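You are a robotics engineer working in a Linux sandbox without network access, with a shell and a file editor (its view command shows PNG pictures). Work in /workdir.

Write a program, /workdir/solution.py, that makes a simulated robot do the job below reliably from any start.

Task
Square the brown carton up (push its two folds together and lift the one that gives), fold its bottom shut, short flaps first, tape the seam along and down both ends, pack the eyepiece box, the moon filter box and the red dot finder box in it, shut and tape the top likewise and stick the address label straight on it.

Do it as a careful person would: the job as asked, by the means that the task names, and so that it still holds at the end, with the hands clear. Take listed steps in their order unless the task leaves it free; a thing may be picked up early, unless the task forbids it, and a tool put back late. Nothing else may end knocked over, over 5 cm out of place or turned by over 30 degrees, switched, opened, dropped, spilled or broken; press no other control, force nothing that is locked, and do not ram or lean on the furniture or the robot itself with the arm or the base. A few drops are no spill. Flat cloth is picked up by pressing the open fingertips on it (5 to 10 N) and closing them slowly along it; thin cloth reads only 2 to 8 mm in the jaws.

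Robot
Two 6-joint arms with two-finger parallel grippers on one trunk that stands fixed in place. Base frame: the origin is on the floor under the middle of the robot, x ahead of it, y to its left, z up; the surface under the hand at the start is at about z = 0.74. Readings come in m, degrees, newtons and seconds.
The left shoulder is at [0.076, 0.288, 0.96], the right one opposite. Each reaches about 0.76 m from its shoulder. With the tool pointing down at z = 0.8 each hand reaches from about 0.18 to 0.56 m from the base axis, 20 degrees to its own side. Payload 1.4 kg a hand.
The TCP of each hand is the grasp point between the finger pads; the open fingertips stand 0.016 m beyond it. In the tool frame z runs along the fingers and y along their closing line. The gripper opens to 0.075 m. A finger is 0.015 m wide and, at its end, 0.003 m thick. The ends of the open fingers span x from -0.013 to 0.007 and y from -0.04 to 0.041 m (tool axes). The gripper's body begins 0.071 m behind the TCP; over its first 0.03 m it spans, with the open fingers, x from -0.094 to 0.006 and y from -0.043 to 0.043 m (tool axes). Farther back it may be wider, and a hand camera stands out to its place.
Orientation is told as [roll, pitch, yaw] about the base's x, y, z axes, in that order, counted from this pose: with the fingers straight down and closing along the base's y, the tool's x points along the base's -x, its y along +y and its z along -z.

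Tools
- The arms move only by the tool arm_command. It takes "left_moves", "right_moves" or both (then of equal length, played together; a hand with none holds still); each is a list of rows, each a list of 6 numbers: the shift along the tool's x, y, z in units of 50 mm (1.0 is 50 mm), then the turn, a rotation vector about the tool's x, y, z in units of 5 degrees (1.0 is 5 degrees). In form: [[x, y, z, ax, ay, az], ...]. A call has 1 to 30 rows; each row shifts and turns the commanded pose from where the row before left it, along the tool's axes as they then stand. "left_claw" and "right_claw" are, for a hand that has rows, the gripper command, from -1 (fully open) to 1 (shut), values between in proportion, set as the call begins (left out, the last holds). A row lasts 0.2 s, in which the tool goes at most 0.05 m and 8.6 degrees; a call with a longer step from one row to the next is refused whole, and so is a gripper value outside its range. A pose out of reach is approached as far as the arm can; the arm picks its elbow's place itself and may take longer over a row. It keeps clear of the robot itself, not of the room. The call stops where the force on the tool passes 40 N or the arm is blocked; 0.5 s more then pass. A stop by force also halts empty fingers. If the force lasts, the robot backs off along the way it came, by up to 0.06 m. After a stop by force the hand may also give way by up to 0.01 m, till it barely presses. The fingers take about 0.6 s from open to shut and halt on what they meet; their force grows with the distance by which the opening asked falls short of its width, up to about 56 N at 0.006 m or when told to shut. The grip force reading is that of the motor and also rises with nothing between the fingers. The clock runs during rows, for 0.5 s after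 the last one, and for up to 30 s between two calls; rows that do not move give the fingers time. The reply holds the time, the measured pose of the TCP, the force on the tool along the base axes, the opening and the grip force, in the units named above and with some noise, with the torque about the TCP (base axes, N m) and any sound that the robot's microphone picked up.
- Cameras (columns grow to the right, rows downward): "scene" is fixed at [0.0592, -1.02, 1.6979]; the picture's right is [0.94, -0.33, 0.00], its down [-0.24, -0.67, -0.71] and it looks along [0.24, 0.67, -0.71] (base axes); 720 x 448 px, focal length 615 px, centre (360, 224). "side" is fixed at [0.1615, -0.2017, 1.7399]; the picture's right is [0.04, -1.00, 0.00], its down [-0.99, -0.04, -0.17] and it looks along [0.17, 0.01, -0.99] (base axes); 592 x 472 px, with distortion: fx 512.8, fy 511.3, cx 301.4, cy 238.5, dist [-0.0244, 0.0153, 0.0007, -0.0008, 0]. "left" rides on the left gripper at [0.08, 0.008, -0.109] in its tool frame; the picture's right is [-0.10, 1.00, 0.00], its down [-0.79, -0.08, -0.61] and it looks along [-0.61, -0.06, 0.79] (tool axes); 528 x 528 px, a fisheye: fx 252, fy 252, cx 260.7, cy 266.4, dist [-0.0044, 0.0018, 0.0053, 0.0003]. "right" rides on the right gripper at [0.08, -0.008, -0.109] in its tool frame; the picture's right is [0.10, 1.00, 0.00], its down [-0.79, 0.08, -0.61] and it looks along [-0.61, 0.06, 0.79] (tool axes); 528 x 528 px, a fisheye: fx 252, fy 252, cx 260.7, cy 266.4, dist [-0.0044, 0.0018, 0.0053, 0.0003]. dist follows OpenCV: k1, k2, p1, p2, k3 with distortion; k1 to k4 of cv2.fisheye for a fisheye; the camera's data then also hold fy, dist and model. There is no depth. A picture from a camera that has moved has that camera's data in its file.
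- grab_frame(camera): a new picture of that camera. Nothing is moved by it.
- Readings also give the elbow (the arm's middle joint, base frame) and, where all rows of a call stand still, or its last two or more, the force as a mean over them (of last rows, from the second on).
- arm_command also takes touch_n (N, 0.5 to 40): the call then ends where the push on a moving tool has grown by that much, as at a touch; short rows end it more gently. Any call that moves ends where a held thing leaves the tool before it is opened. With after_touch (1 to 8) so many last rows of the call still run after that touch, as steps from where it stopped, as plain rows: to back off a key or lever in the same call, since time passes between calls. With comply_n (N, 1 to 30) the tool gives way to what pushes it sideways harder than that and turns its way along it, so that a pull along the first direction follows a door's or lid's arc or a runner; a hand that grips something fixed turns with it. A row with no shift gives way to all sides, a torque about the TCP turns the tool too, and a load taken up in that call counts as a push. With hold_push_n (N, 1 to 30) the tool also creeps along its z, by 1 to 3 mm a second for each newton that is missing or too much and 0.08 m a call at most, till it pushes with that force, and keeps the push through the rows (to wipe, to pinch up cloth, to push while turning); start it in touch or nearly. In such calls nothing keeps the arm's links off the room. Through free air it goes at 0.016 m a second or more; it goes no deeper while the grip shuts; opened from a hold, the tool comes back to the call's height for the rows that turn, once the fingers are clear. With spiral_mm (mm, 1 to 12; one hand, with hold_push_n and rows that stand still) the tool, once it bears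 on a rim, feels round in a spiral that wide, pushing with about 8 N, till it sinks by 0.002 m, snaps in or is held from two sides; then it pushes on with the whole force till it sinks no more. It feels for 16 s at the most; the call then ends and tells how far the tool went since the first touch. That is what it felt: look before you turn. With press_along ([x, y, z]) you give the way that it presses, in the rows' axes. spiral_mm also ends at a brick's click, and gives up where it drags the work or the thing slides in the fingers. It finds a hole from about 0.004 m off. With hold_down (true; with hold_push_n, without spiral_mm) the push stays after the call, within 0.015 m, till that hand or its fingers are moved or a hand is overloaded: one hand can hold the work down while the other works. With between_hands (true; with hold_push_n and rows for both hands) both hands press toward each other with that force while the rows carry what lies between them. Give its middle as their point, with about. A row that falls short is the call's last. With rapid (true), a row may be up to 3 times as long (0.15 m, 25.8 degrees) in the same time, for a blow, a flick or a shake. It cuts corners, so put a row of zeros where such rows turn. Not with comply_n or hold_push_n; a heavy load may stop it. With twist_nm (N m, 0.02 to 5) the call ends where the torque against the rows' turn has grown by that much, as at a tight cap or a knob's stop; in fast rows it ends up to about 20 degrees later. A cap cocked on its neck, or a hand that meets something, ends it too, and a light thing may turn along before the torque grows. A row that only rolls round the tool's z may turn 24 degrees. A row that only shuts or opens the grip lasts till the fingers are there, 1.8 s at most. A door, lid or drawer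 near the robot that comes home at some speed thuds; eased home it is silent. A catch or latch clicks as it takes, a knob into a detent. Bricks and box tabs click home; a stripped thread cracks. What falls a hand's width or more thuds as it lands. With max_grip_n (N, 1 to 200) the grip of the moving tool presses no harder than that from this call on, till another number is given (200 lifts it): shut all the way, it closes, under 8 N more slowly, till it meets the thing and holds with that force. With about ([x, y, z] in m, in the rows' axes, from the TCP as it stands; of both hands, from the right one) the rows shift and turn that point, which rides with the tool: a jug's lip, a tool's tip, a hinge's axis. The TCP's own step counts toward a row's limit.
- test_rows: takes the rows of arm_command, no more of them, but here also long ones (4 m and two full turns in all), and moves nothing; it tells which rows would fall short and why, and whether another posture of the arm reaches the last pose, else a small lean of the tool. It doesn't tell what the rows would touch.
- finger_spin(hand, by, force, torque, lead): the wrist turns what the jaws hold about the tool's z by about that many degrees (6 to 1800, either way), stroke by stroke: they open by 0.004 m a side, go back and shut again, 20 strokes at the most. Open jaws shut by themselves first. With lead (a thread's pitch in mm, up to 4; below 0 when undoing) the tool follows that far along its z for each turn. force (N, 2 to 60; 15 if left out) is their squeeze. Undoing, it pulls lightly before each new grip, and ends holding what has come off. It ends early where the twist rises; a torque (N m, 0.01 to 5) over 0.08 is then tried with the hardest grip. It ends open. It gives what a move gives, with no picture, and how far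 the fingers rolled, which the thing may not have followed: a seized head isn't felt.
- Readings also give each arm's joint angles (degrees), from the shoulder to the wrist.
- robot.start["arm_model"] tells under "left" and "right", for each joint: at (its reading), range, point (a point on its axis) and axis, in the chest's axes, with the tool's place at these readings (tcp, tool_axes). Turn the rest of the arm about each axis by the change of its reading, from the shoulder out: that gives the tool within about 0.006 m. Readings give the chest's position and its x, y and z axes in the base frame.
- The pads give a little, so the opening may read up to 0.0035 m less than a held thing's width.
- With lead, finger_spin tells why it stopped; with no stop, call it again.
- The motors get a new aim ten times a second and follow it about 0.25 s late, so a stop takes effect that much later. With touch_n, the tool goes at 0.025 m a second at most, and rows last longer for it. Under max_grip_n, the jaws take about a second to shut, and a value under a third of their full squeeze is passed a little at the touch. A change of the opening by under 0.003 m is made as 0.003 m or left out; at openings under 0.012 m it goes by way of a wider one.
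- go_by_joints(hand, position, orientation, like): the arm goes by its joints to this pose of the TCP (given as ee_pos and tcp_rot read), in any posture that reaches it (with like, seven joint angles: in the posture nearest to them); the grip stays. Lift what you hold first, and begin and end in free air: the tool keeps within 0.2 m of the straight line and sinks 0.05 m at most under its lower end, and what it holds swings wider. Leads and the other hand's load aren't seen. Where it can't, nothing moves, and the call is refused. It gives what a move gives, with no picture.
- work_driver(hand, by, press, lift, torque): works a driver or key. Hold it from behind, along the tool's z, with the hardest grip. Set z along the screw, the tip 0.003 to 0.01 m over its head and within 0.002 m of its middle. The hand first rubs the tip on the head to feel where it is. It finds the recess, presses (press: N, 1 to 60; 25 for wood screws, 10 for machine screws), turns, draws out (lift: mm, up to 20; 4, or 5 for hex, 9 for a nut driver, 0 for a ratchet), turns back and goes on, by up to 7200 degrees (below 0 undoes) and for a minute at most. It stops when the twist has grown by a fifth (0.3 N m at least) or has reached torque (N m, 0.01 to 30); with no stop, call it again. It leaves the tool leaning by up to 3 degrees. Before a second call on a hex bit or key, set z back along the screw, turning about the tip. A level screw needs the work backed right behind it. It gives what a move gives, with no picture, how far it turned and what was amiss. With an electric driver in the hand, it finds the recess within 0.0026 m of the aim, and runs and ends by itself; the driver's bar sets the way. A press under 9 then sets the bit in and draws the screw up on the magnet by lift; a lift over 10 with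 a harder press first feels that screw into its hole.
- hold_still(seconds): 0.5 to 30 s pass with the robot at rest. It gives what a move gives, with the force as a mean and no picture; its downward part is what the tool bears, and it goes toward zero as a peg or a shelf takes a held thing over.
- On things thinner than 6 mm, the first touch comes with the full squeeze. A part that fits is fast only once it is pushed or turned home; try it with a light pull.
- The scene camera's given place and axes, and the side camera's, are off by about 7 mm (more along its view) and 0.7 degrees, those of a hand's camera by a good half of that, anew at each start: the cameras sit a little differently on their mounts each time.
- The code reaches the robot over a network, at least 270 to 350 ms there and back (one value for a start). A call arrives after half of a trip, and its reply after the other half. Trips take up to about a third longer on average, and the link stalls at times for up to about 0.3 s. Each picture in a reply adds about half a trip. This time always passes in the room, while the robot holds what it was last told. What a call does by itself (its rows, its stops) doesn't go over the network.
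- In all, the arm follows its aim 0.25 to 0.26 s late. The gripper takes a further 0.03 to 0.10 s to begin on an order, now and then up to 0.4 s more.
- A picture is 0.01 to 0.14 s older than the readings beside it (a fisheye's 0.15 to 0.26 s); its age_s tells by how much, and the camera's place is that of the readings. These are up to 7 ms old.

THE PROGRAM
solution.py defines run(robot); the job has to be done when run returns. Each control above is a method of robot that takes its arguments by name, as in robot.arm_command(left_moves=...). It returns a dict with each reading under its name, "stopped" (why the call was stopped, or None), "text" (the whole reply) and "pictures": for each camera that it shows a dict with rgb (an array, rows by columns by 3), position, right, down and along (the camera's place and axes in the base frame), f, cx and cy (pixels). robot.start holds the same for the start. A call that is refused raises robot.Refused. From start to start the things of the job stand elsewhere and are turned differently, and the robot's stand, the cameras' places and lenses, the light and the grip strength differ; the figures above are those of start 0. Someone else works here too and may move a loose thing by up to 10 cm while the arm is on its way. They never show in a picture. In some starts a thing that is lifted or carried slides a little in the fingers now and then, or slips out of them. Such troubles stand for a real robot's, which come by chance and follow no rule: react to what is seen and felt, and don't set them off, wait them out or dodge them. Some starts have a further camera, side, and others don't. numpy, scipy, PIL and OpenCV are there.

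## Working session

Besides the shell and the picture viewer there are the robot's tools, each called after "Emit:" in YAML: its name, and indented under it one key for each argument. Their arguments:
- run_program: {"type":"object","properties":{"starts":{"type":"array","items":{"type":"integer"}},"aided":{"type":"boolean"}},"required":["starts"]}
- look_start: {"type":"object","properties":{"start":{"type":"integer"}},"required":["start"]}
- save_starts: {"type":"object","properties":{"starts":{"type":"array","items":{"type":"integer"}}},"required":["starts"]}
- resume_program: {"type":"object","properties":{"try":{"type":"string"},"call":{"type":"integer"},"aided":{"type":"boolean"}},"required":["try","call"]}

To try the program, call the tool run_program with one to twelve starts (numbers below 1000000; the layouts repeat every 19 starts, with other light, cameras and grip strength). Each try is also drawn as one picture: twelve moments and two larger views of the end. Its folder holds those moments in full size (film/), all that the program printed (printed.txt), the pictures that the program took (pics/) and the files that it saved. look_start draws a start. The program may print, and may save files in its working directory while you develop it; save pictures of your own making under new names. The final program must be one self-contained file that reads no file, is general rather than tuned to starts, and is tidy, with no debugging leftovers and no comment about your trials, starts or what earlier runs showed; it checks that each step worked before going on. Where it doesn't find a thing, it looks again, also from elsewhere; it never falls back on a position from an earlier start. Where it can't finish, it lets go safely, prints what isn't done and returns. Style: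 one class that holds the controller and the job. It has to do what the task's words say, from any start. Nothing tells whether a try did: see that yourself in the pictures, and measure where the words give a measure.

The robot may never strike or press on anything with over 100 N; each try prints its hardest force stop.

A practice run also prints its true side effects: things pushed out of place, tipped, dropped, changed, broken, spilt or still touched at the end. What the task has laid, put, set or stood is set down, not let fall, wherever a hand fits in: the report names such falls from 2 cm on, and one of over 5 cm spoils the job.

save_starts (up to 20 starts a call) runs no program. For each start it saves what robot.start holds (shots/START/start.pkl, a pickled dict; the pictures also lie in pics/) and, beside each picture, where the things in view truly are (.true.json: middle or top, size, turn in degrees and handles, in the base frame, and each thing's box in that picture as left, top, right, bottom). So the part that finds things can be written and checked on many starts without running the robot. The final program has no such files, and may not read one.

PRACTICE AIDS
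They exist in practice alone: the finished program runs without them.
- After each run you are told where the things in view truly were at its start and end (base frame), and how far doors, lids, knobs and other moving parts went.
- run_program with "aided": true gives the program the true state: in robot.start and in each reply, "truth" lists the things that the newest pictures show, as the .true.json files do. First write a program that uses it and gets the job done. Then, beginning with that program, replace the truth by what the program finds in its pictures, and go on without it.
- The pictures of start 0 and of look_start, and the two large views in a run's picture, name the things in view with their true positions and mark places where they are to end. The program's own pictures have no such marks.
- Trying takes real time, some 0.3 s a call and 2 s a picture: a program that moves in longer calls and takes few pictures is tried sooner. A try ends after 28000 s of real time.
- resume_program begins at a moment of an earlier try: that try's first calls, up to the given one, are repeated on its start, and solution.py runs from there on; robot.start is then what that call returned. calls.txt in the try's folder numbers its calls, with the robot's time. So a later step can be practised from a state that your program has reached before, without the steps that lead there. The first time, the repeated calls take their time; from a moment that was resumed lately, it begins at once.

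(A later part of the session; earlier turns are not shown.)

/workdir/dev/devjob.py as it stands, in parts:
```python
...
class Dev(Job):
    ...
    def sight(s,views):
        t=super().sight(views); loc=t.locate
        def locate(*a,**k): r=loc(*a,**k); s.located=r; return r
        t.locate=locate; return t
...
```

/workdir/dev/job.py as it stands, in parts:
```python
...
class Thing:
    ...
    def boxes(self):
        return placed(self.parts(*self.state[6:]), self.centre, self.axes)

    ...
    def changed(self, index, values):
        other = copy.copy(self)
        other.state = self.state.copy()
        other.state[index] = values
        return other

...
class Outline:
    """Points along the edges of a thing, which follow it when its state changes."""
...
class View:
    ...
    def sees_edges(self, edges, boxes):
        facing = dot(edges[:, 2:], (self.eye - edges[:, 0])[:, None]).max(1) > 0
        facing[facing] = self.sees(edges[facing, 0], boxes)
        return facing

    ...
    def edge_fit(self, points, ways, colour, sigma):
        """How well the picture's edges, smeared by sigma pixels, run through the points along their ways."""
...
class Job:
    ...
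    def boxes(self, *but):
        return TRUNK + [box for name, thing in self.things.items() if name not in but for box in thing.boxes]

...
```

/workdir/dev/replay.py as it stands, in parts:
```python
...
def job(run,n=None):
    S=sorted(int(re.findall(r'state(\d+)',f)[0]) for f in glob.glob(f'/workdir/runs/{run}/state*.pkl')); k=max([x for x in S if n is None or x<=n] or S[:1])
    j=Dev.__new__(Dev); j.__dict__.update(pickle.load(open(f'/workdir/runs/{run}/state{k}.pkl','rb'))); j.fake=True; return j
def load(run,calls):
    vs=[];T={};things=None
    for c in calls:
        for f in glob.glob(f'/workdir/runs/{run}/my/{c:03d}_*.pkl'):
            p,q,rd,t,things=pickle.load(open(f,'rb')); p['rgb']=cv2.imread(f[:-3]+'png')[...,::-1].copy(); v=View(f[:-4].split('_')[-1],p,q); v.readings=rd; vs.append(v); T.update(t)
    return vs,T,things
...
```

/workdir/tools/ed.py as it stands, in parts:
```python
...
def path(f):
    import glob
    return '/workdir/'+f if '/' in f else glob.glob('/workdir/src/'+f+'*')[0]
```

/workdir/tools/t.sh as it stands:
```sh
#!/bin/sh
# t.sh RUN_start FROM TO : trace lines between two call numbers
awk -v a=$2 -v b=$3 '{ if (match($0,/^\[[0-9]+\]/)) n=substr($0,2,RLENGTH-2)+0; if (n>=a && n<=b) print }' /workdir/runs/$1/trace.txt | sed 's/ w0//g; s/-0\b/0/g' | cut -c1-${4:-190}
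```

```bash
cd /workdir && cat src/e_strokes.py && cat src/b_things.py | sed -n 1,144p
```

```text
# ---------------------------------------------------------------- what the hands do to the carton

CORNER, FLAPS = 6, 7
FAR, LEFT_END, NEAR, RIGHT_END = range(4)
ENDS = LEFT_END, RIGHT_END
GROUND, OVERLAP = TABLE + PLY, 0.032
FOLDED = 39  # A long flap that rests at this angle can be pressed shut from above.
STANDING, RESTING = TABLE + HINGE[0] + FLAP, TABLE + LID


def lying(carton, corner):
    """The carton on its long wall, with that wall where it is and the next one at this angle."""
    def rise(angle):
        return WIDTH / 2 * (heading(carton.yaw) * cos(angle) + Z * sin(angle))

    return carton.changed([0, 1, 2, CORNER], [*(carton.centre + rise(corner) - rise(carton.state[CORNER])), corner])


def folds(carton):
    """The middles of the fold that stays on the table and of the opposite one, which rises."""
    diagonal = carton.axes @ (LENGTH / 2 * X + WIDTH / 2 * heading(carton.state[CORNER]))
    return carton.centre - diagonal, carton.centre + diagonal


def flaps_at(carton, flaps, angle):
    return carton.changed([FLAPS + flap for flap in flaps], angle)


def leaning(about, angles, axes):
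    """Each of the orientations, turned by each of the angles."""
    return (turn(about, np.array(angles, float))[:, None] @ axes).reshape(-1, 3, 3)


BOTH_WAYS = leaning(Z, (0, 180), TOOL_DOWN)


def dragging(hands, carton, target):
    """Two fingertips press on the flat carton and draw it to the target."""
    reaches = []
    for name, along in ((LEFT, -0.1), (RIGHT, 0.11)):
        start, end = (each.centre + along * heading(each.yaw) + 0.005 * Z for each in (carton, target))
        steps = [Step(start + 0.03 * Z, -Z), Step(start, -Z), Step(start, -Z, -6 * Z),
                 Step(end, -Z, -6 * Z + 2 * unit(end - start)), Step(end, -Z), Step(end + 0.03 * Z, -Z)]
        reaches.append(Reach(hands[name].set(0), steps, ANY, ((1 + ANY[:, 2, 2]) / 0.15) ** 2))
    return reaches


def squaring(hands, carton, slant=-7):
    """One fingertip on the table pushes the low fold; the other, at a slant, pushes the opposite fold towards it and lifts it."""
    along, across, start = heading(carton.yaw), heading(carton.yaw + 90), carton.state[CORNER]
    steps, slanted = {}, turn(across, (slant - 6) * (start < 15))
    for name, fold, way in zip(HANDS, folds(carton) - vec(PLY, 0.008)[:, None] * Z, (along, -along)):
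        steps[name] = [Step(fold - 0.013 * way + 0.025 * Z, -Z), Step(fold - 0.013 * way, -Z, -2.5 * Z)]
    steps[LEFT] += [steps[LEFT][1], steps[LEFT][1]._replace(force=3 * along - 2.5 * Z)]
    steps[RIGHT] += [Step(fold + shift * along + 0.001 * Z, -Z) for shift in (0.013, -0.013 - OVERLAP)]
    for corner, push, shift, lean in ((2, 12, 0, 0), (5, 14, 0, 0), (6.5, 22, 0, 0), (7, 27, 0, 0), (12, 25, 0, 0), (22, 18, 0, 0),
                                      (32, 13, 0, 0), (45, 10, 0, 0), (60, 6, 0, 0), (72, 4, 0, 0), (83, 3, 0, 2),
                                      (83, 3, 0.001, 4), (86, 3, 0.07, 15), (100, 3, 0.1, 24), (114, 3, 0.1, 26)):
        low, high = folds(lying(carton, max(corner, start))) + shift * along
        push = min(push, 500 / start) * unit(high - low)
        steps[LEFT].append(Step(low + 0.014 * Z, along, push * (X + Y), turn(across, -lean)) if shift else
                           Step(low, along, push - 2 * Z, turn(across, -lean)))
        steps[RIGHT].append(Step(high - 0.008 * Z, -along, 0.4 * Z - push))
    steps[RIGHT][:9] = [step._replace(twist=slanted) for step in steps[RIGHT][:9]]
    pitches, reaches = np.arange(-16, 17, 4), []
    for name, lean in ((LEFT, -30), (RIGHT, 6)):
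        offered = leaning(along, pitches, turn(across, lean) @ turn(Z, carton.yaw + 90) @ BOTH_WAYS)
        reaches.append(Reach(hands[name].set(0), steps[name], offered, np.repeat(pitches / 8, 2) ** 2, berth=0.008))
    return reaches


def overbending(hands, carton):
    """The fingers' slanted back takes the upper fold far past square; the other hand keeps the carton from sliding."""
    along, across, low, start = heading(carton.yaw), heading(carton.yaw + 90), folds(carton)[0], carton.state[CORNER]
    stop, presser = [], []
    for corner, gap, force, lean, back, lift in (
            (start, 0.025, 0, 20, 0.02, 0.025), (start, 0.003, 0, 20, 0.01, 0), (start, 0, 1.5, 20, 0, 0),
            (max(start + 9, 80), 0, 3, 10, 0, 0), (95, 0, 4, 0, 0, 0), (110, 0, 5, -18, 0, 0), (110, 0, 5, -24, 0.02, 0.012),
            (112, 0, 5, -26, 0.14, 0.12), (125, 0, 6, -26, 0.15, 0.13), (138, 0, 6, -26, 0.15, 0.13),
            (115, 0, 1, -24, 0.15, 0.13), (90, 0.005, 0, -20, 0.15, 0.13), (80, 0.03, 0, -20, 0.15, 0.13)):
        bent, twist = lying(carton, corner), turn(across, lean)
        way = twist @ unit(-0.9 * along - Z)
        stop.append(Step(low - back * along + lift * Z, along, (force / 2 * along - 2 * Z) * (back == 0), work=bent.boxes))
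        presser.append(Step(folds(bent)[1] - (PLY + gap) * way, None, force * way, twist))
    square_on, angles = turn(Z, carton.yaw) @ BOTH_WAYS[1], range(-24, 25, 6)
    offered = leaning(along, angles, leaning(Z, angles, square_on))
    return [Reach(hands[LEFT].set(0), stop, ANY, berth=0.004),
            Reach(hands[RIGHT].set(0), presser, offered, (apart(offered, square_on) / 12) ** 2, vec(-0.035, 0, -0.004))]


def between(start, end, share):
    return start.changed(slice(6), start.state[:6] + share * (end.state[:6] - start.state[:6]))


def raising(start, end, bend):
    """The poses in which the carton is taken from lying to standing, at first with its upper flap bent out a little."""
    poses = []
    for share in np.linspace(0, 1, 7)[1:]:
        carton = between(start, end, share)
        roll = carton.state[5]
        poses.append(carton.changed(2, TABLE + (end.centre[2] - TABLE) * cos(roll) + (start.centre[2] - TABLE) * sin(roll) + 0.008))
    return [flaps_at(start, [NEAR], -bend), *poses, end]


def laying(start, end):
    """The poses in which the carton, tilted onto one of its open flaps, is drawn along and then rolled over that flap."""
    def on_foot(share, roll, lift=0.0):
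        pose = between(start, end, share).changed(5, roll)
        return pose.changed(slice(3), (1 - share) * feet[0] + share * feet[1] - pose.axes @ foot + lift * Z)

    foot = vec(0, -WIDTH / 2 - PLY, STANDING - TABLE)
    feet = [(carton.centre + carton.axes @ foot) * (X + Y) + TABLE * Z for carton in (start, end)]
    return [on_foot(*pose) for pose in ((0, 180), (0.15, 170), (0.55, 164), (1, 160), (1, 150, -0.002), (1, 138, -0.003),
                                        (1, 126, -0.003), (1, 113), (1, 100), (1, 90))]


def pinching(hand, cartons, flap, aside):
    """A hand takes a long flap by its free edge, holds it while the carton passes through these poses, and leaves."""
    def step(carton, out):
        centre, _, axes = carton.boxes[4 + flap]
        return Step(centre + axes @ vec(aside, 0, out), twist=axes * vec(1, -1, 1), work=carton.boxes)

    steps = [step(cartons[0], 0.065), *(step(carton, 0.018) for carton in cartons), step(cartons[-1], 0.065)]
    reach = Reach(hand.set(0.045), steps, leaning(Y, range(-77, 78, 7), BOTH_WAYS))
    wrist = np.degrees(reach.joints(steps[1], reach.offered)[0][:, 4])
    reach.dislike += np.nan_to_num(np.maximum(abs(wrist - 90) - 45, 0) / 10) ** 2
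    return reach


def waiting(hand, work=()):
    """A hand that keeps out of the way on its own side."""
    return Reach(hand, [Step(vec(0.33, 0.33 * SIDE[hand.name] - 0.07, 1.03), work=work)], ANY, 1 + ANY[:, 2, 2], berth=0.03)


def squeezing(hands, cartons, pivot, follow):
    """Two fingertips take the carton by its short walls, between which it is free to swing, and carry it along."""
    reaches = []
    for name in HANDS:
        side, steps, dislike = np.sign(cartons[0].axes[1, 0]) * SIDE[name], [], 0
        for carton, gap, push in [(cartons[0], 0.025, 0), (cartons[0], 0, 0), *((each, 0, 6.5) for each in cartons), (cartons[-1], 0.025, 0)]:
            centre, _, axes = carton.boxes[LEFT_END if side > 0 else RIGHT_END]
            inward, twist = axes[:, 1], turn(Z, follow * wrapped(carton.yaw - cartons[0].yaw))
            face = centre + axes @ vec(side * pivot[1], -PLY / 2, pivot[2])
            steps.append(Step(face - gap * inward, inward, push * (0.1 * Z - side * carton.axes[:, 0]), twist,
                              [Box(face + 0.1 * inward, vec(0.17 if pivot.any() else 0.09, 0.1, 0.17), axes)]))
            slant = np.abs(inward @ twist @ ANY)  # Only a corner of the fingertip lets the carton swing.
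            dislike = np.maximum(dislike, (np.maximum(vec(0.25, 0.4, 0.6) - slant, 0) ** 2).sum(1) / (0.08 if pivot.any() else 0.2) ** 2)
        reaches.append(Reach(hands[name].set(0), steps, ANY, dislike))
    return reaches


class Fold(Reach):
    """A fingertip that folds an upper flap from where it stands to a goal; outwards if that is below zero.

    Open jaws push with a pad, which does not slip.
    """

    def __init__(self, hand, carton, flap, goal, radius, aside=0.0):
        self.carton, self.flap, self.sense, self.goal, self.radius, self.aside = carton, flap, np.sign(goal), abs(goal), radius, aside
        self.start, self.out = self.sense * carton.state[FLAPS + flap], -self.sense * carton.boxes[flap].axes[:, 1]
        self.effort = 0.0 if flap in ENDS else 3.0  # The steps are planned for a stiff crease.
        steps = [self.step(self.start, 0.014, 0.028), self.step(self.start, 0.012)]
        steps += [self.step(angle) for angle in np.linspace(self.start + 15, self.goal, 5)]
        dislike = 0
        if hand.width:
            askew, lean = np.abs(cross(self.out, Z) @ ANY)[:, 1], -(self.out @ ANY)[:, 2]
            dislike = (askew / 0.25) ** 2 + ((lean - 0.35) / 0.12) ** 2 + (np.maximum(ANY_LEAN - 50, 0) / 8) ** 2
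        super().__init__(hand, steps, ANY, dislike, berth=0.008)

    def folded(self, angle):
        """The carton's boxes with the flap at this angle, the flap's middle, and its axes with y towards the fingertip."""
        boxes = flaps_at(self.carton, [self.flap], self.sense * angle).boxes
        return boxes, boxes[4 + self.flap].centre, boxes[4 + self.flap].axes * vec(self.sense, self.sense, 1)

    def step(self, angle, gap=0.0, beyond=0.0):
        boxes, centre, axes = self.folded(angle)
        point = centre + axes @ vec(self.aside, PLY / 2 + gap, self.radius + beyond - FLAP / 2)
        force = np.interp(angle, (0, 15, 45, 80), (0.5, 6.5, 6, 3.5)) if self.start < 20 else 2.5
        force = -(force + self.effort) * (gap == 0) * (axes[:, 1] + np.interp(angle, (15, 50), (0.3, 0)) * Z)
        return Step(point, -axes[:, 1], force, turn(axes[:, 0], np.interp(angle, (100, 150), (0, -16))), boxes)

    def working_point(self, step, axes):
        outward = axes[..., 1] * np.sign(axes[..., 1] @ self.out)[..., None]
        return fingertip(axes, step.way) + outward * (self.hand.width / 2 + 0.002 * (self.hand.width > 0))

    def angle(self, point):
        """The flap's angle when the fingertip is at the point."""
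        _, centre, axes = self.folded(0)
        _, out, up = (point - centre) @ axes + vec(0, PLY / 2, FLAP / 2)
        return np.degrees(np.arctan2(-out, up) + PLY / self.radius)


class Brace(Reach):
    """A fingertip across the carton from a fold, which takes that fold's push."""

    def __init__(self, hand, fold):
        opposite, self.fold = (fold.flap + 2) % 4, fold
        centre, _, axes = fold.carton.boxes[opposite]
        self.point = centre + axes @ vec(fold.aside, -PLY / 2, 0.07 if fold.carton.state[FLAPS + opposite] < 10 else 0.038)
        super().__init__(hand, [self.step(0, 0.016, 0.028), self.step(0, 0.012), self.step(20)], ANY,
                         (np.maximum(ANY_LEAN - 62, 0) / 8) ** 2, berth=0.008)

    def step(self, angle, gap=0.0, beyond=0.0):
        way, pushing = self.fold.out, self.fold.step(angle, gap)
        return Step(self.point - gap * way + beyond * Z, way, -way * dot(pushing.force, way), work=pushing.work)


def folding(hands, carton, pusher, flap):
    """One hand folds a flap and the other braces the carton, so that their pushes cancel but for a twist towards square."""
    aside = np.clip(0.0008 * (90 - carton.state[CORNER]), -0.007, 0.007) * (flap in ENDS)
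    fold = Fold(hands[pusher].set(0.03), carton, flap, 98 if flap in ENDS else 90, 0.06, aside)
    return [fold, Brace(hands[OTHER[pusher]].set(0), fold)]


def overfolding(hands, carton):
    """The two hands take both short flaps so far in that they spring back to level."""
    return [Fold(hands[name].set(0), carton, flap, 152, 0.053) for name, flap in zip(HANDS, ENDS)]


def spreading(hands, carton, flaps):
    """The two hands bend the long flaps out, so that the short ones can pass between them."""
    return [Fold(hands[name].set(0), carton, flap, -24, 0.06) for name, flap in zip(HANDS, flaps)]


# ---------------------------------------------------------------- what the hands do with the tape gun and the goods

GUN_WEIGHT, HANDLE, GUN_OPENING, ROLLER_RADIUS = 4.5, 0.022, 0.056, 0.012
HOVER, PINCH = 0.012, vec(0, 0.016 - LABEL[1] / 2, 0)
TAPING_GRIP = vec(-0.05, -0.018, -0.005), turn(Y, -10) @ BOTH_WAYS[1]
TURNING_GRIP = vec(-0.085, -0.018, -0.005), BOTH_WAYS[0]
# Along, across, above the table, and how far a box may dip. The short flaps swing in past the stack and over the flat box.
STOWAGE = {"eyepiece box": (0.005, 0.023, 0.012, [0]), "moon filter box": (-0.051, 0.041, 0.023, [0, 6, 12, 18]),
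           "red dot finder box": (0, 0.015, 0.051, [0])}
STOWING_GRIPS = (0, 0.024), (8, 0.022), (13, 0.017), (17, 0.013)
END, TOP = LENGTH / 2 + PLY + ROLLER_RADIUS, LID + ROLLER_RADIUS


def in_tool(thing, tcp, axes):
    return thing.posed((thing.centre - tcp) @ axes, axes.T @ thing.axes)


def taking(hand, things, grip):
    """Down to the grip (a place and an orientation in the thing's frame) on the thing in each of these poses."""
    steps = [Step(thing.centre + thing.axes @ grip[0] + up * Z, twist=thing.axes, work=thing.boxes) for thing in things for up in (0.06, 0)]
    return Reach(hand, steps, grip[1][None], berth=0.008)


def placing(hand, things):
    """The held thing through these poses."""
    return Reach(hand, [Step(thing.centre, twist=thing.axes) for thing in things], hand.held.axes.T[None], at=hand.held.centre, berth=0.008)


def raised(thing, height):
    return thing.changed(2, thing.centre[2] + height)


def lifted(step, height, share=0.0):
    """The step this much higher, with a share of its force."""
    return step._replace(point=step.point + height * Z, force=share * step.force)


def roller_step(carton, along, up, tilt, push=0.0, press=0.0):
    """The gun's roller along the seam from the middle and above the top; the gun leans forward by the tilt."""
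    seam, level = heading(carton.yaw), turn(Z, carton.yaw)
    return Step(carton.centre + along * seam + (TOP + up) * Z, None, push * seam - press * Z,
                level @ turn(Y, tilt) @ np.column_stack([-Z, -X, Y]))


def taping(hands, carton):
    """The gun's way up the first end and on, with the other hand on both flaps; then the rest, with it beside the seam."""
    def rolling(*steps):
        return Reach(gun, [roller_step(carton, *step) for step in steps], held.axes.T[None], at=held.centre + held.axes @ ROLLER)

    def holding(along, across, press, push=0, way=-Z):
        return Step(carton.centre + level @ vec(along, across, LID), way, level @ vec(push, 0, -press), work=shut)

    level, shut = turn(Z, carton.yaw), flaps_at(carton, range(4), 90).boxes
    held = hands[RIGHT].held or in_tool(Thing(gun_parts, ZERO), *TAPING_GRIP)
    gun = hands[RIGHT].set(HANDLE, held, GUN_WEIGHT)
    gun.tool = np.vstack([gun.tool, [*(held.centre + held.axes @ BUTT), 0.036]])  # The robot keeps wide of its other arm.
    astride, wide, close = holding(0.055, 0, 14, way=None), holding(0.08, -0.057, 9), holding(0.08, -0.03, 14, 2.5)
    return ([rolling((-END - 0.025, 0.015, -10), (-END - 0.025, -0.07, -10), (-END, -0.07, -10, 7), (-END, -0.047, -10, 7, -2),
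                     (-END, -0.024, -10, 7, -2), (-END, -0.018, -10, 1.5), (0.022 - END, 0.001, -10, 0.5),
                     (0.027 - END, 0, -10, 1, 6), (-0.05, 0, -4, 0.7, 7)),
             Reach(hands[LEFT].set(0.072), [lifted(astride, 0.075), lifted(astride, 0.007, 0.5), astride],
                   leaning(level[:, 1], range(-60, 61, 6), level @ BOTH_WAYS), at=vec(-0.003, 0, TIP + 0.003))],
            [rolling((-0.05, 0, -4, 1, 7), (0, 0, 15, 1, 7), (0.04, 0, 30, 1, 7), (0.075, 0, 42, 1, 7),
                     (END - ROLLER_RADIUS - 0.005, 0, 42, 0, 6), (END, -0.026, 49), (END, -0.026, 49, -6.5, 1), (END, -0.076, 49, -6.5, 2),
                     (END, -0.07, 32, -4), (END, -0.065, 22, -4), (END + 0.025, -0.055, 36)),
             Reach(hands[LEFT].set(0), [lifted(holding(0.08, -0.1, 0), 0.075)] * 3 + [lifted(wide, 0.02), wide, lifted(close, 0.02), close], ANY)])


def box_grip(box, lean, inset):
    """A grip on the upper sides of a box, this far from the end that is on the side of the hand's camera."""
    size = box.state[6:]
    return vec(0, size[1] / 2 - min(inset, size[1] / 4), size[2] / 2 + 0.004 + 0.0002 * max(lean, 0)), turn(X, lean) @ np.column_stack([Y, X, -Z])


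def tipping(hand, box, way):
    """A fingertip that tips a box over this way."""
    top = box.centre + (box.state[8] / 2 - 0.009) * Z
    return Reach(hand.set(0), [Step(top + along * way + up * Z, way) for along, up in ((-0.03, 0.04), (-0.03, 0), (0.016, 0), (0.01, 0.04))], ANY)


def stowing(hand, carton, along, across, bottom, dips):
    """Ways to lower the held box across the carton, with the camera outside on the far side, each after what it costs."""
    size, end, side = hand.held.state[6:], np.sign(hand.held.axes[0, 1]), np.sign(carton.axes[:, 1] @ (carton.centre - vec(0.06, 0.3, 0)))
    for tilt, dip in itertools.product((0, -4, 4, -9, 9, -15, 15, -21, 21), dips):
        z = TABLE + bottom + size[2] / 2 * cos(tilt) + size[0] / 2 * abs(sin(tilt))
        poses = [hand.held.changed(slice(6), (*(carton.centre + carton.axes @ vec(along, side * across * share, 0))[:2], height,
                                              carton.yaw + 90 - 90 * side * end, tilt + more * np.sign(tilt), end * dip))
                 for share, height, more in ((0.3, 0.975, 15), (1, 0.87, 6), (1, z + HOVER, 0))]
        yield (tilt / 10) ** 2 + (dip / 18) ** 2, placing(hand, poses)


def label_grip(azimuth, flip):
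    """An orientation, in the label's axes, of jaws that close on its faces."""
    return turn(Z, azimuth) @ turn(Y, flip) @ np.column_stack([-X, Z, Y])


def by_free_end(hand, label, grip, places, pitches, work=()):
    """Fingers at places (back, up) from the label's free end, which they bend up by one of the pitches."""
    steps = [Step(label.centre + label.axes @ (PINCH - back * grip[:, 2] + up * Z), twist=label.axes, work=work) for back, up in places]
    return Reach(hand, steps, leaning(X, -pitches, grip), ((pitches - pitches[0]) / 25) ** 2, TIP * Z, 0.008)


def peeling(hand, feeder, grip):
    return by_free_end(hand.set(0.036), feeder, grip, ((0.04, 0), (0, 0), (0.002, 0.022), (0.025, 0.1)), np.arange(10, 46, 5), feeder.boxes[1:])


def labelling(hand, label, grip):
    """Fingers that lay the label down, its far end first, and draw back from it."""
    return by_free_end(hand.set(0), label, grip, ((-0.005, 0.11), (-0.005, 0.05), (-0.002, 0.028), (0, 0.016), (0.035, 0.018), (0.06, 0.06)),
                       np.arange(20, 46, 5))


def pressing(hand, label, places, force):
    """Open fingertips that press on the label at each of the places along it."""
    steps = []
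    for along in places:
        point = label.centre + along * label.axes[:, 1]
        steps += [Step(point + 0.018 * Z), Step(point, force=-force * Z), Step(point + 0.018 * Z)]
    offered = leaning(label.axes[:, 0], range(-48, 49, 6), turn(Z, label.yaw + 90) @ BOTH_WAYS)
    return Reach(hand.set(0.04), steps, offered, ((1 + offered[:, 2, 2]) / 0.2) ** 2, vec(-0.003, 0, TIP))

# ---------------------------------------------------------------- the things

LENGTH, WIDTH, HEIGHT, FLAP, PLY = 0.21, 0.15, 0.101, 0.075, 0.0035
HINGE, LID = (0.051, 0.047), 0.0527
GOODS = {"eyepiece box": ((0.044, 0.075, 0.044), "blue"),
         "moon filter box": ((0.045, 0.05, 0.025), "green"),
         "red dot finder box": ((0.04, 0.1, 0.04), "orange")}
BOARD = (0.19, 0.12, 0.009)
LABEL = (0.076, 0.114, 0.0006)
BUTT, REEL, ROLLER = vec(-0.14, -0.017, 0), vec(0.036, 0.01, 0), vec(0.1415, -0.05, 0)


@lru_cache(64)
def carton_parts(corner, *flaps):
    """Four walls, four upper flaps and four lower flaps, each four in the order -y, +x, +y, -x."""
    half_side = WIDTH / 2 * heading(corner)
    corners = [x * LENGTH / 2 * X + y * half_side for x, y in ((-1, -1), (1, -1), (1, 1), (-1, 1))]
    parts = [None] * 12
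    for i in range(4):
        start, end = corners[i], corners[(i + 1) % 4]
        middle, along, span = (start + end) / 2, unit(end - start), norm(end - start)
        out = vec(along[1], -along[0], 0)
        parts[i] = block(middle + out * PLY / 2, (span, PLY, HEIGHT), np.column_stack([along, -out, Z]))
        for index, up in ((i, Z), (4 + i, -Z)):
            way, face = up * cos(flaps[index]) - out * sin(flaps[index]), out * cos(flaps[index]) + up * sin(flaps[index])
            parts[4 + index] = block(middle + HINGE[i % 2] * up + FLAP / 2 * way + PLY / 2 * cos(flaps[index]) * out,
                                     (span - 0.008, PLY, FLAP), np.column_stack([along, face, way]))
    return parts


def drum(centre, radius, height, count):
    width = 2 * radius * np.tan(np.pi / 2 / count)
    return [block(centre, (2 * radius, width, height), turn(Z, 180 * i / count)) for i in range(count)]


def solid(*size):
    return [block((0, 0, 0), size)]


@lru_cache
def gun_parts():
    return [block((-0.088, -0.017, 0), (0.128, 0.02, 0.03)), *drum(REEL, 0.052, 0.047, 6),
            *drum(REEL, 0.035, 0.053, 5), block(ROLLER, (0.022, 0.022, 0.052))]


def feeder_parts():
    return [block((0, 0, 0), LABEL), block((0, 0.029, -0.039), (0.117, 0.107, 0.072))]


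def sign_parts():
    return [block((0.074, 0, 0.128), (0.002, 0.418, 0.296), turn(Y, 30))]


def table_parts():
    """The top, from its front corner at the room's wall."""
    return [block((0.4, -0.8, -0.02), (0.8, 1.6, 0.04))]


def wall_parts():
    return [block((0.4, 0.115, 0.5), (1.6, 0.2, 1.4))]


class Thing:
    """Boxes with a state: x, y, z, yaw, pitch, roll and the numbers that its shape depends on."""

    def __init__(self, parts, position, yaw=0, pitch=0, roll=0, shape=(), colour=None):
        self.parts, self.colour = parts, colour
        self.state = vec(*position, yaw, pitch, roll, *shape)

    @property
    def centre(self):
        return self.state[:3].copy()

    @property
    def yaw(self):
        return self.state[3]

    @property
    def axes(self):
        return Rotation.from_euler("ZYX", self.state[3:6], degrees=True).as_matrix()

    @property
    def boxes(self):
        return placed(self.parts(*self.state[6:]), self.centre, self.axes)

    @property
    def face(self):
        """Points on the upper face of its first box, which is the one that has its colour."""
        centre, half, axes = self.boxes[0]
        return centre + (vec(*itertools.product(*[np.linspace(-0.85, 0.85, 6)] * 2, [1])) * half) @ axes.T

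    @property
    def points(self):
        """Points along its edges."""
        return self.centre + edge_points(self.parts, *self.state[6:]) @ self.axes.T

    def changed(self, index, values):
        other = copy.copy(self)
        other.state = self.state.copy()
        other.state[index] = values
        return other

    def posed(self, centre, axes):
        return self.changed(slice(6), np.r_[centre, Rotation.from_matrix(axes).as_euler("ZYX", degrees=True)])


class Outline:
    """Points along the edges of a thing, which follow it when its state changes."""

    def __init__(self, thing, step):
        boxes, rows = thing.boxes, []
        for (index, box), axis in itertools.product(enumerate(boxes), range(3)):
            count = int(2 * box.half[axis] / step + 0.3)
            along, first, second = np.roll(np.eye(3), -axis, 0)
            for a, b, i in itertools.product((-first, first), (-second, second), range(count)):
                rows.append((index, a + b + along * ((2 * i + 1) / count - 1), along, a, b))
        self.owner = np.array([row[0] for row in rows])
        self.local = np.array([row[1:] for row in rows])
        points = self.of(thing)[:, 0]
        free = np.all([(self.owner == i) | (distance(points, [box]) > 0.0001) for i, box in enumerate(boxes)], 0)
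        self.owner, self.local = self.owner[free], self.local[free]

    def of(self, thing):
        """For each point: its place, the way of its edge and the normals of the two faces that meet there."""
        centres, halves, axes = (np.array(column)[self.owner] for column in zip(*thing.boxes))
        edges = self.local.copy()
        edges[:, 0] *= halves
        edges = edges @ np.swapaxes(axes, 1, 2)
        edges[:, 0] += centres
        return edges


@lru_cache(64)
def edge_points(parts, *shape):
    thing = Thing(parts, (0, 0, 0), shape=shape)
    return Outline(thing, 0.025).of(thing)[:, 0]


def resting(box, size):
    """How a box of this size may rest: on the table or on the board and, if it is a flat one, also on its side."""
    width, length, height = size
    sizes = [size, ((width + length) / 2, height, (width + length) / 2)][:1 + (height < min(width, length))]
    return [box.changed([2, 6, 7, 8], (TABLE + level + each[2] / 2, *each)) for each in sizes for level in (0, BOARD[2])]
```

```bash
cd /workdir && cat dev/replay.py && cat /tmp/f1.py && cat dev/devjob.py && tools/t.sh 078_start141 59 76
```

```text
"""offline access to the views that a run saved"""
import sys,glob,re; sys.path.insert(0,'/workdir/dev')
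from devjob import *
from lab import overlay,grid
def job(run,n=None):
    S=sorted(int(re.findall(r'state(\d+)',f)[0]) for f in glob.glob(f'/workdir/runs/{run}/state*.pkl')); k=max([x for x in S if n is None or x<=n] or S[:1])
    j=Dev.__new__(Dev); j.__dict__.update(pickle.load(open(f'/workdir/runs/{run}/state{k}.pkl','rb'))); j.fake=True; return j
def load(run,calls):
    vs=[];T={};things=None
    for c in calls:
        for f in glob.glob(f'/workdir/runs/{run}/my/{c:03d}_*.pkl'):
            p,q,rd,t,things=pickle.load(open(f,'rb')); p['rgb']=cv2.imread(f[:-3]+'png')[...,::-1].copy(); v=View(f[:-4].split('_')[-1],p,q); v.readings=rd; vs.append(v); T.update(t)
    return vs,T,things
def looks(run): return [int(os.path.basename(f)[:3]) for f in sorted(glob.glob(f'/workdir/runs/{run}/my/*_scene.pkl'))]
import sys; sys.path.insert(0,'/workdir/dev')
from replay import *
for run,n,calls in (('077_start127',311,[313,314]),('077_start127',311,[316,317,318]),('077_start134',459,[461,462])):
    j=job(run,n); vs,T,things=load(run,calls); j.things=things; name='moon filter box'; s=Job.sight(j,vs); t=things[name]
    print(run,calls,'guess',mm(t.centre),t.state[3:],'true',T.get(name,{}).get('centre'),T.get(name,{}).get('yaw'))
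    f,sc=s.locate([t],(0.028,0.028,25),ON_TABLE,j.boxes(name,'table')); print('  local',mm(f.centre),round(f.yaw),round(sc,2))
    for f,sc in j.look_around(s,name,ON_TABLE): print('  wide',mm(f.centre),round(f.yaw),mm(f.state[6:]),round(sc,2))
"""Development wrapper: logging, saved views, checkpoints."""
import sys, os, pickle, time, json, resource
sys.path.insert(0,'/workdir/dev')
from job import *
np.set_printoptions(precision=3,suppress=True,linewidth=200)
def mm(v,k=1000): return ','.join(f'{x*k:.0f}' for x in np.ravel(v))
import ctypes,fcntl,gc
LIBC=ctypes.CDLL(None); HELD=[]
def release():
    LIBC.malloc_trim(0)
    while HELD: HELD.pop().close()
def acquire():
    fs=[open(f'/tmp/lock{i}','w') for i in range(3)]
    for f in fs:
        try: fcntl.flock(f,fcntl.LOCK_EX|fcntl.LOCK_NB); HELD.append(f); return
        except OSError: pass
    f=fs[os.getpid()%3]; fcntl.flock(f,fcntl.LOCK_EX); HELD.append(f)
class Dev(Job):
    def __init__(s,robot):
        s.fake=type(robot).__name__=='Fake'; s.n=0; s.T={}; s.last={}; s.t0=time.process_time(); s.w0=time.time(); s.stage=None; s.scores=[]
        s.resumed=robot.start.get('time',1)>0.01 and os.path.exists('/workdir/dev/resume.txt')
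        if s.resumed:
            tr,n=open('/workdir/dev/resume.txt').read().split(); s.__dict__.update(pickle.load(open(f'/workdir/runs/{tr}/state{n}.pkl','rb'))); s.robot=robot; s.last={}
            s.fake=type(robot).__name__=='Fake'; s.t0=time.process_time(); s.w0=time.time()
            if 'left_ee_pos' in robot.start: s.reading=robot.start
            [s.__dict__.setdefault(k,v) for k,v in dict(load=None,begun=(),failed=(),packed=[],best_stations={},fallen=set()).items()]
        else: super().__init__(robot)
        s.absorb(s.reading); s.changes()
    def absorb(s,r):
        s.seen=[]
        for t in r.get('truth') or []: k=t['name'].replace('brown carton ',''); s.T[k]=t; s.seen.append(k)
    def call(s,control,**k):
        if not s.fake: release()
        if control=='arm_command' and s.__dict__.pop('looked',0): gc.collect()
        if control=='grab_frame': s.looked=1
        try: r=super().call(control,**k)
        finally:
            if not s.fake and control=='grab_frame' and k['camera']=='scene' and s.n<20: acquire()
        s.n+=1; s.absorb(r)
        if not s.fake:
            with open('log.pkl','ab') as f: pickle.dump((s.n,control,dict(s.aim),{k:v for k,v in r.items() if k!='pictures'}),f)
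            if control=='arm_command':
                s.note(s.state(),False)
                for l in r['text'].split('\n'):
                    if not l.startswith(('time','left_','right_','chest','left joints allow','right joints allow','stops so far')): s.note('     > '+l[:200],'rip' not in l)
        return r
    def note(s,txt,show=True):
        if show and (s.fake or txt.startswith(('UNFIN','CRASH','  label'))): print(txt)
        if not s.fake:
            with open('trace.txt','a') as f: f.write(txt+'\n')
    def caller(s):
        f=sys._getframe(1); o=[]
        while f: o.append(f.f_code.co_name); f=f.f_back
        return [n for n in o if n not in('caller','state','call','move','follow','carry_on','<genexpr>','withdraw','begin','approach','<dictcomp>')][0][:6]
    def state(s):
        o=f'[{s.n}] {s.reading["time"]:.0f} {s.caller()}'
        for h in HANDS:
            a=s.arm(h); e=forward(h,s.read_joints(h)).tcp-forward(h,s.aim[h]).tcp
            o+=f' |{h[0]} {mm(a.tcp)} e{mm(e)} F{mm(s.reading[h+"_force"],1)} w{s.reading[h+"_grip_width"]*1000:.0f}'
        for h in HANDS:
            H=s.hands[h].held; nm=H and (H.parts is gun_parts and 'red tape gun' or H.colour is None and 'address label' or [k for k,v in GOODS.items() if v[1]==H.colour][:1] and [k for k,v in GOODS.items() if v[1]==H.colour][0])
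            if nm and nm in s.seen:
                a=s.arm(h); t=s.T[nm]; o+=' held '+mm((vec(*t['centre'])-a.tcp)@a.axes-H.centre)
                if 'handles' in t: o+=' hd '+mm((vec(*t['handles'][0])-a.tcp)@a.axes-H.centre-H.axes@vec(-.093,-.018,0))
        return o+' '+s.changes()
    def changes(s):
        o=[]
        for k in s.seen:
            t=s.T[k]
            if k in('inside','back wall') or 'centre' not in t: continue
            v=(round(t['now']),) if 'now' in t else (*[round(x*1000) for x in t['centre']],round(t.get('yaw',0)),t.get('tilt',0))
            n='W' if k.endswith('wall') else (k[0]+k.split()[1][0].upper() if 'now' in t else {'brown carton':'C','red tape gun':'G'}.get(k,k[:5]))
            key=n if n=='W' else k
            if key not in s.last: s.last[key]=v
            if max(abs(a-b) for a,b in zip(v,s.last[key]))>1: o.append(n+'='+','.join(map(str,v))); s.last[key]=v
        return ' '.join(o)
    def view(s,camera):
        v=super().view(camera)
        if not s.fake:
            os.makedirs('my',exist_ok=True); p=dict(s.reading['pictures'][camera]); cv2.imwrite(f'my/{s.n:03d}_{camera}.png',p.pop('rgb')[...,::-1])
            pickle.dump((p,v.joints,v.readings,{k:s.T[k] for k in s.seen},s.things),open(f'my/{s.n:03d}_{camera}.pkl','wb'))
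        return v
    def mark(s,stage):
        s.stage=stage; s.note(f'== {s.n} {stage} t={s.reading["time"]:.0f} cpu={time.process_time()-s.t0:.0f} wall={time.time()-s.w0:.0f} mem={resource.getrusage(0).ru_maxrss//1024}/{rss()}')
        s.save()
    def save(s):
        import ctypes; ctypes.CDLL('libc.so.6').malloc_trim(0)
        if s.fake and isinstance(s.stage,int): os.makedirs('/tmp/dry',exist_ok=True); pickle.dump(s,open(f'/tmp/dry/{s.robot.n}_{s.stage}.pkl','wb'))
        if not s.fake: pickle.dump({k:({a:b for a,b in v.items() if a!='pictures'} if k=='reading' else v) for k,v in s.__dict__.items() if k not in('robot','located')},open(f'state{s.n}.pkl','wb'))
    def truth_carton(s):
        """centre, yaw and angles from the aided truth"""
        T=s.T; g=lambda k:vec(*T[k]['centre']); c=(g('brown carton')+g('back wall'))/2
        return c,T['brown carton']['yaw'],T['left wall']['now']
    def track(s,*g,**k):
        if s.fake:
            s.carton=g[0]; s.look(g[0].centre+.03*Z,k.get('sides',SIDES),k.get('away',.21)); return
        s.scores=[]
        try: return super().track(*g,**k)
        finally:
            try:
                c,yaw,W=s.truth_carton(); t=s.carton; fl={k[0]+k.split()[1][0].upper():round(v['now']) for k,v in s.T.items() if 'flap' in k and abs(v['now'])>4}
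                s.note(f'  track {s.n} sc{mm(s.scores,100)} at {mm(t.centre)} y{t.yaw:.0f} err {mm(t.centre-c)} y{wrapped(t.yaw-yaw,180):.1f} W{t.state[6]:.0f}/{W:.0f} fl {mm(t.state[7:11],1)} {fl} guess {mm(t.centre-g[0].centre)} y{t.yaw-g[0].yaw:.0f}')
            except Exception as e: s.note(f'  track ? {e!r}')
            s.save()
    def find(s,name,hand):
        if s.fake: s.look(s.things[name].centre,{hand:SIDES[hand]},.17); return
        try: super().find(name,hand)
        finally: s.cmp('find',name); s.save()
    def aim_at(s,name,reach):
        if s.fake: s.settle({reach:reach.steps[0]}); return s.things[name]
        r=None
        try: r=super().aim_at(name,reach); return r
        finally: s.cmp(f'stayed {r is not None}',name,f' aim {mm((s.located[0].centre-s.things[name].centre)[:2])} y{s.located[0].yaw-s.things[name].yaw:.0f}')
    def stow(s,name):
        if s.fake:
            s.find(name,LEFT); s.lower_in(name); s.track(s.carton,sides={LEFT:Z}); s.packed.append(ZERO); del s.things[name]; return
        try: super().stow(name)
        finally:
            c,yaw,W=s.truth_carton(); A=turn(Z,s.carton.yaw+wrapped(yaw-s.carton.yaw,180)); t=s.T[name]
            s.note(f"  stowed {s.n} {name[:3]} sc{s.located[1]*100:.0f} seen {mm(s.packed[-1][:2]) if s.packed else ''} true {mm(((vec(*t['centre'])-c)@A)[:2])} z{(t['centre'][2]-TABLE)*1000:.0f} y{wrapped(t['yaw']-yaw,90):.0f} t{t.get('tilt',0)}")
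    def cmp(s,what,name,more=''):
        t=s.things[name]; T=s.T.get({'gun':'red tape gun','feeder':'address label'}.get(name,name))
        s.note(f'  {what} {s.n} {name[:4]} sc{s.located[1]*100:.0f} at {mm(t.centre)} y{t.yaw:.0f}'+(f' err {mm(t.centre-T["centre"])} y{wrapped(t.yaw-T["yaw"],180):.1f}' if T else '')+more)
    def grip(s,hand,*a):
        r=super().grip(hand,*a)
        if s.fake and hand.held: s.reading[hand.name+'_grip_width']=r=hand.width
        return r
    def check_hold(s):
        if not s.fake: super().check_hold()
    def find_carton(s,*a):
        r=super().find_carton(*a); s.scores.append(r[1]); return r
    def sight(s,views):
        t=super().sight(views); loc=t.locate
        def locate(*a,**k): r=loc(*a,**k); s.located=r; return r
        t.locate=locate; return t
    def taped(s):
        if s.fake: s.track(s.carton); return True
        red=Sight.redder; L=[]
        def spy(*a): L.append(red(*a)); return 1
        Sight.redder=spy; c=s.carton
        try: super().taped()
        finally: Sight.redder=red
        s.note('  taped '+mm(L,100)); return min(L)>.2
    def shows_label(s,label,sight):
        if s.fake: return False
        r=super().shows_label(label,sight); s.note(f'  shows {r}'); return r
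    def check_label(s):
        if s.fake: return
        try: super().check_label()
        finally:
            t=s.T['address label'] if 'address label' in s.T else None; l,sc=s.located
            s.note(f'  label sc{sc:.2f} skew {wrapped(l.yaw-s.carton.yaw-90,180):.1f} at {mm((l.centre-s.carton.centre)@s.carton.axes)}'+(f' true skew {wrapped(t["yaw"]-s.T["brown carton"]["yaw"]-90,180):.1f} z{mm(t["foot_top_z"])}' if t else ''))
    def survey(s):
        if s.fake:
            s.things.update(pickle.load(open('/workdir/dev/layouts.pkl','rb'))[s.robot.n%19]); c=s.things['sign'].centre+vec(-.385,.63,0)
            s.things.update(table=Thing(table_parts,c),wall=Thing(wall_parts,c)); return
        try: super().survey()
        finally:
            o='  survey'
            for k,n in(('eyepiece box',)*2,('gun','red tape gun'),('feeder','address label')):
                if n in s.T and k in s.things: o+=f' {k[:3]} {mm(s.things[k].centre[:2]-s.T[n]["centre"][:2])} y{wrapped(s.things[k].yaw-s.T[n]["yaw"],180):.0f}'
            if 'carton' in s.things: o+=f' car {mm((s.carton.centre-s.truth_carton()[0])[:2])} sign {mm(s.things["sign"].centre[:2])}'
            s.note(o)
    def inject(s,what):
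        if s.fake or not os.path.exists('/workdir/dev/inject.json'): return False
        key=(what,s.stage); done=s.__dict__.setdefault('injected',set())
        if what in json.load(open('/workdir/dev/inject.json')).get(os.getcwd().split('start')[-1],'') and key not in done: done.add(key); s.note('INJECT '+what); return True
    def fold_short_flaps(s):
        if s.inject('spread'): s.bring_to_station(); s.bend([spreading(s.hands,s.carton,pair) for pair in itertools.permutations((FAR,NEAR))],1)
        super().fold_short_flaps()
    def bring_within_reach(s,end):
        if s.inject('shift'): s.shift(s.carton.changed(slice(4),s.carton.state[:4]+(-.02 if s.carton.centre[0]>.42 else .02,-.02,0,8)))
        super().bring_within_reach(end)
    def shift(s,t):
        s.note(f"  shift from {mm(s.carton.centre)} y{s.carton.yaw:.0f}"); super().shift(t)
    def begin(s,*reaches):
        d=lambda r:'-' if r.axes is None else f'{r.hand.name[0]}{r.cost:.1f}/t{np.degrees(np.arccos(-r.axes[2,2])):.0f}a{np.degrees(np.arctan2(-r.axes[1,2],-r.axes[0,2])):.0f}c{np.degrees(np.arctan2(r.axes[1,0],r.axes[0,0])):.0f}'
        s.note(f'  {s.n} {s.caller()} '+' '.join(map(d,reaches)),99>max(r.cost for r in reaches)>(4 if s.fake else 7))
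        super().begin(*reaches)
    def face(s,*a):
        n=s.n; super().face(*a)
        if s.n==n: s.note(f'UNFIN no look {n} {s.caller()}')
    def follow(s,steps,*a,**k):
        if s.fake: steps={r:[x._replace(force=ZERO) for x in (p[:1] if s.caller()=='push_f' and len(p)==2 else p)] for r,p in steps.items()}
        return super().follow(steps,*a,**k)
    def go(s,first=None,last=99):
        """steps by index, from the one after the saved stage"""
        S=s.steps(); first=(s.stage+1 if isinstance(s.stage,int) else 0) if first is None else first
        for i in range(first,min(last+1,len(S))):
            try:
                if not s.do(*S[i]): s.note(f'UNFINISHED {i} {S[i][0]}'); return False
            except Exception as e:
                import traceback; s.note(traceback.format_exc(),False); s.note(f'CRASH {i}: {e!r} at '+' < '.join(f'{f.name}:{f.lineno}' for f in traceback.extract_tb(e.__traceback__)[::-1][:4])); return False
            s.mark(i)
        return True
    def let_go(s):
        e=sys.exc_info()[1]; s.note(f'  let go at {s.n}',False)
        if not s.fake: print('   at',s.n)
        if s.fake: raise KeyError('dry')
        super().let_go()
    def swing(s,cartons,pivot,*a):
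        s.note(f'  swing to {mm(cartons[-1].centre)} y{cartons[-1].yaw:.0f}'); super().swing(cartons,pivot,*a)
    def bend(s,ways,seconds):
        ang=Fold.angle
        def spy(f,p):
            a=ang(f,p)
            if not s.fake: s.note(f'[{s.n}]   est {a:.0f} eff {f.effort:.1f} bias {mm(f.bias@f.carton.boxes[f.flap].axes)}',False)
            return a
        Fold.angle=spy
        try: super().bend(ways,seconds)
        finally: Fold.angle=ang
    def roll_onto_top(s,gun,*a):
        try: super().roll_onto_top(gun,*a)
        except Unfinished:
            if not s.fake: raise
    def roll_off_top(s,gun,e):
        if s.fake: return s.roll(gun,[e])
        try: super().roll_off_top(gun,e)
        finally: s.note(f'  edge {s.n} bias {mm(gun.bias@s.carton.axes)}',False)
    def true_roller(s):
        T=s.T; g=lambda k:vec(*T[k]['centre'])
        c=(g('brown carton')+g('back wall'))/2; x=unit((g('left wall')-g('right wall'))*(X+Y)); x*=np.sign(x[1]); A=np.column_stack([x,np.cross(Z,x),Z]); c[2]=s.carton.centre[2]
        G=s.held(RIGHT).axes; gc=g('red tape gun'); w=vec(*T['red tape gun']['handles'][0])-gc
        G=Rotation.align_vectors([unit(w)],[unit(G@vec(-.093,-.018,0))])[0].as_matrix()@G
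        return (gc+G@ROLLER-c)@A
    def line_up(s,*guns):
        if s.fake: s.face(s.where(guns[0],guns[0].steps[0])+.04*Z,{LEFT: heading(s.carton.yaw) + 0.8 * Z}, 0.2); return True
        s.save(); fit=Sight.fit; got=[]
        def spy(*a,**k): got[:]=fit(*a,**k); return tuple(got)
        H=s.held(RIGHT); r=H.centre+H.axes@ROLLER; Sight.fit=spy
        try: ok=super().line_up(*guns)
        finally: Sight.fit=fit
        (c,g),sc=got; b=(r-s.carton.centre)@s.carton.axes
        o=f'  lineup {s.n} sc{mm(sc,100)} seen {mm((g.centre-c.centre)@c.axes-b)} turn {mm(g.state[3:6],1)}'
        if 'red tape gun' in s.T: o+=f' true {mm(s.true_roller()-b)}'
        s.note(o); return ok
    def fix(s,i,v): s.carton=s.carton.changed(i,v)
[60] 199 travel |l 326,-34,1023 e1,0,-3 F1,-1,1 w30 |r 310,-165,1086 e2,-2,-4 F1,0,-1 
[61] 202 travel |l 326,-34,1023 e1,0,-3 F2,-2,1 w30 |r 485,-230,963 e-1,0,5 F2,0,0 
[62] 204 close_ |l 327,-35,995 e1,0,-2 F1,-1,1 w30 |r 482,-227,935 e1,-3,6 F-2,0,0 
[63] 206 bend |l 343,-55,995 e-12,14,-7 F-5,4,0 w30 |r 469,-213,932 e13,-16,-9 F4,-5,-2 C=343,-160,866,-48,90 rB=2 lB=15 W=84
[63]   est 17 eff 0.0 bias 0,0,0
[64] 207 bend |l 352,-68,989 e-13,14,-1 F-5,6,2 w30 |r 472,-211,935 e11,-17,-5 F1,-3,-3 C=345,-160,866,-47,90 lB=31
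[64]   est 32 eff 0.7 bias 1,2,0
[65] 208 bend |l 359,-77,981 e-8,9,9 F-5,5,3 w30 |r 476,-213,936 e5,-8,-1 F2,-1,-1 C=348,-162,866,-47,90 lB=44 fB=-3
[65]   est 44 eff -1.0 bias 1,3,-1
[66] 210 bend |l 365,-85,971 e-4,5,16 F-2,5,3 w30 |r 478,-215,936 e1,-3,-1 F0,0,-1 C=350,-164,866,-47,90 lB=55
[66]   est 55 eff -1.0 bias 1,3,-1
[67] 211 bend |l 369,-90,963 e-2,5,22 F-2,2,5 w30 |r 479,-217,936 e3,-1,-1 F1,0,0 C=352,-167,866,-47,90 lB=65 W=86
[67]   est 64 eff 0.7 bias 1,3,-2
[68] 212 bend |l 373,-93,951 e3,0,26 F-1,2,5 w30 |r 479,-219,934 e5,-1,-3 F3,0,0 C=353,-169,866,-47,90 lB=78
[68]   est 76 eff 0.1 bias 2,3,-1
[69] 214 bend |l 373,-95,929 e8,-5,24 F0,1,4 w30 |r 479,-220,934 e4,0,-3 F3,0,0 lB=102
[69]   est 101 eff 0.4 bias 3,4,-1
[71] 217 bend |l 360,-78,1007 e0,1,1 F-2,2,-1 w30 |r 487,-233,956 e-2,0,1 F-3,1,0 lB=56
[72] 221 travel |l 321,-23,1067 e1,0,-2 F1,-1,0 w30 |r 314,-165,1085 e2,1,2 F1,0,1 
  track 75 sc53 at 410,-122,866 y133 err -1,-1,0 y0.0 W88/87 fl 2,22,0,1 {'lB': 56} guess 5,-4,0 y1
  let go at 75
[76] 225 let_go |l 316,-14,1118 e-1,0,1 F-1,1,-2 w30 |r 308,-172,1136 e-1,-1,-2 F-2,1,-2 
```

```bash
cd /workdir && cat > /tmp/g1.py <<'E'
import sys; sys.path.insert(0,'/workdir/dev')
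from replay import *
run='078_start141'
j=job(run,75); vs,T,things=load(run,[73,74,75]); s=Job.sight(j,vs)
c=j.carton
others=j.boxes('carton','table')
outline=Outline(c,0.012)
for v in range(0,100,4):
    g=c.changed(FLAPS+1,v); e=outline.of(g); o=[]
    for view in s.views:
        seen=e[view.sees_edges(e,g.boxes+others)]
        o.append(view.edge_fit(seen[:,0],seen[:,1],None,2).sum())
    print(v,np.round(o,1),round(sum(o),1))
import inspect; print(inspect.getsource(overlay)); print(inspect.getsource(grid))
E
python /tmp/g1.py
```

```text
0 [ 48.3  44.3 127.8] 220.5
4 [ 52.4  43.3 126.5] 222.2
8 [ 54.5  44.2 124.4] 223.1
12 [ 53.7  48.  124. ] 225.7
16 [ 51.9  48.2 124.3] 224.4
20 [ 51.3  48.2 123. ] 222.5
24 [ 51.1  48.9 125.9] 225.9
28 [ 50.4  45.1 129.1] 224.7
32 [ 49.8  42.1 126.1] 218.0
36 [ 48.9  52.2 123. ] 224.1
40 [ 45.6  46.5 121.8] 213.9
44 [ 43.3  40.4 124.2] 208.0
48 [ 42.7  41.7 125.9] 210.3
52 [ 41.3  44.6 131.9] 217.8
56 [ 40.6  43.2 129.4] 213.2
60 [ 45.   42.3 123.1] 210.4
64 [ 45.3  53.  122.7] 221.0
68 [ 44.6  49.  125.5] 219.1
72 [ 44.7  42.6 124.3] 211.6
76 [ 45.4  45.3 125.1] 215.8
80 [ 46.8  50.2 127.2] 224.2
84 [ 46.9  50.3 126.8] 224.0
88 [ 47.4  49.3 127.1] 223.8
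92 [ 48.1  48.7 125.6] 222.4
96 [ 48.8  48.2 126.2] 223.1
def overlay(v,things,k=1.5,col=(0,255,255),about=None,half=None,H=400,gam=1):
    im=np.uint8(255*(v.rgb[...,::-1]/255.)**gam); im[v.free==0]//=2; M=np.array([[k,0,k/2-.5],[0,k,k/2-.5]]); size=(int(im.shape[1]*k),int(im.shape[0]*k))
    if about is not None: u,w=v.project(about); k=H/2/(half*v.focus[0]/norm(about-v.eye)); M=np.array([[k,0,H/2-k*u],[0,k,H/2-k*w]]); size=(H,H)
    im=cv2.warpAffine(im,M,size,flags=cv2.INTER_CUBIC); bx=[b for t in things for b in t.boxes]
    for t in things:
        e=Outline(t,.004).of(t)
        for u,w in v.project(e[v.sees_edges(e,bx),0])@M[:,:2].T+M[:,2]: cv2.circle(im,(int(u*4),int(w*4)),2,col,-1,cv2.LINE_AA,2)
    return im

def grid(ims,cols,f='/workdir/v/m.png'):
    H=max(i.shape[0] for i in ims); ims=[np.pad(i,((0,H-i.shape[0]),(0,0),(0,0))) for i in ims]
    rows=[np.hstack(ims[i:i+cols]) for i in range(0,len(ims),cols)]; W=max(r.shape[1] for r in rows); cv2.imwrite(f,np.vstack([np.pad(r,((0,0),(0,W-r.shape[1]),(0,0))) for r in rows]))
```

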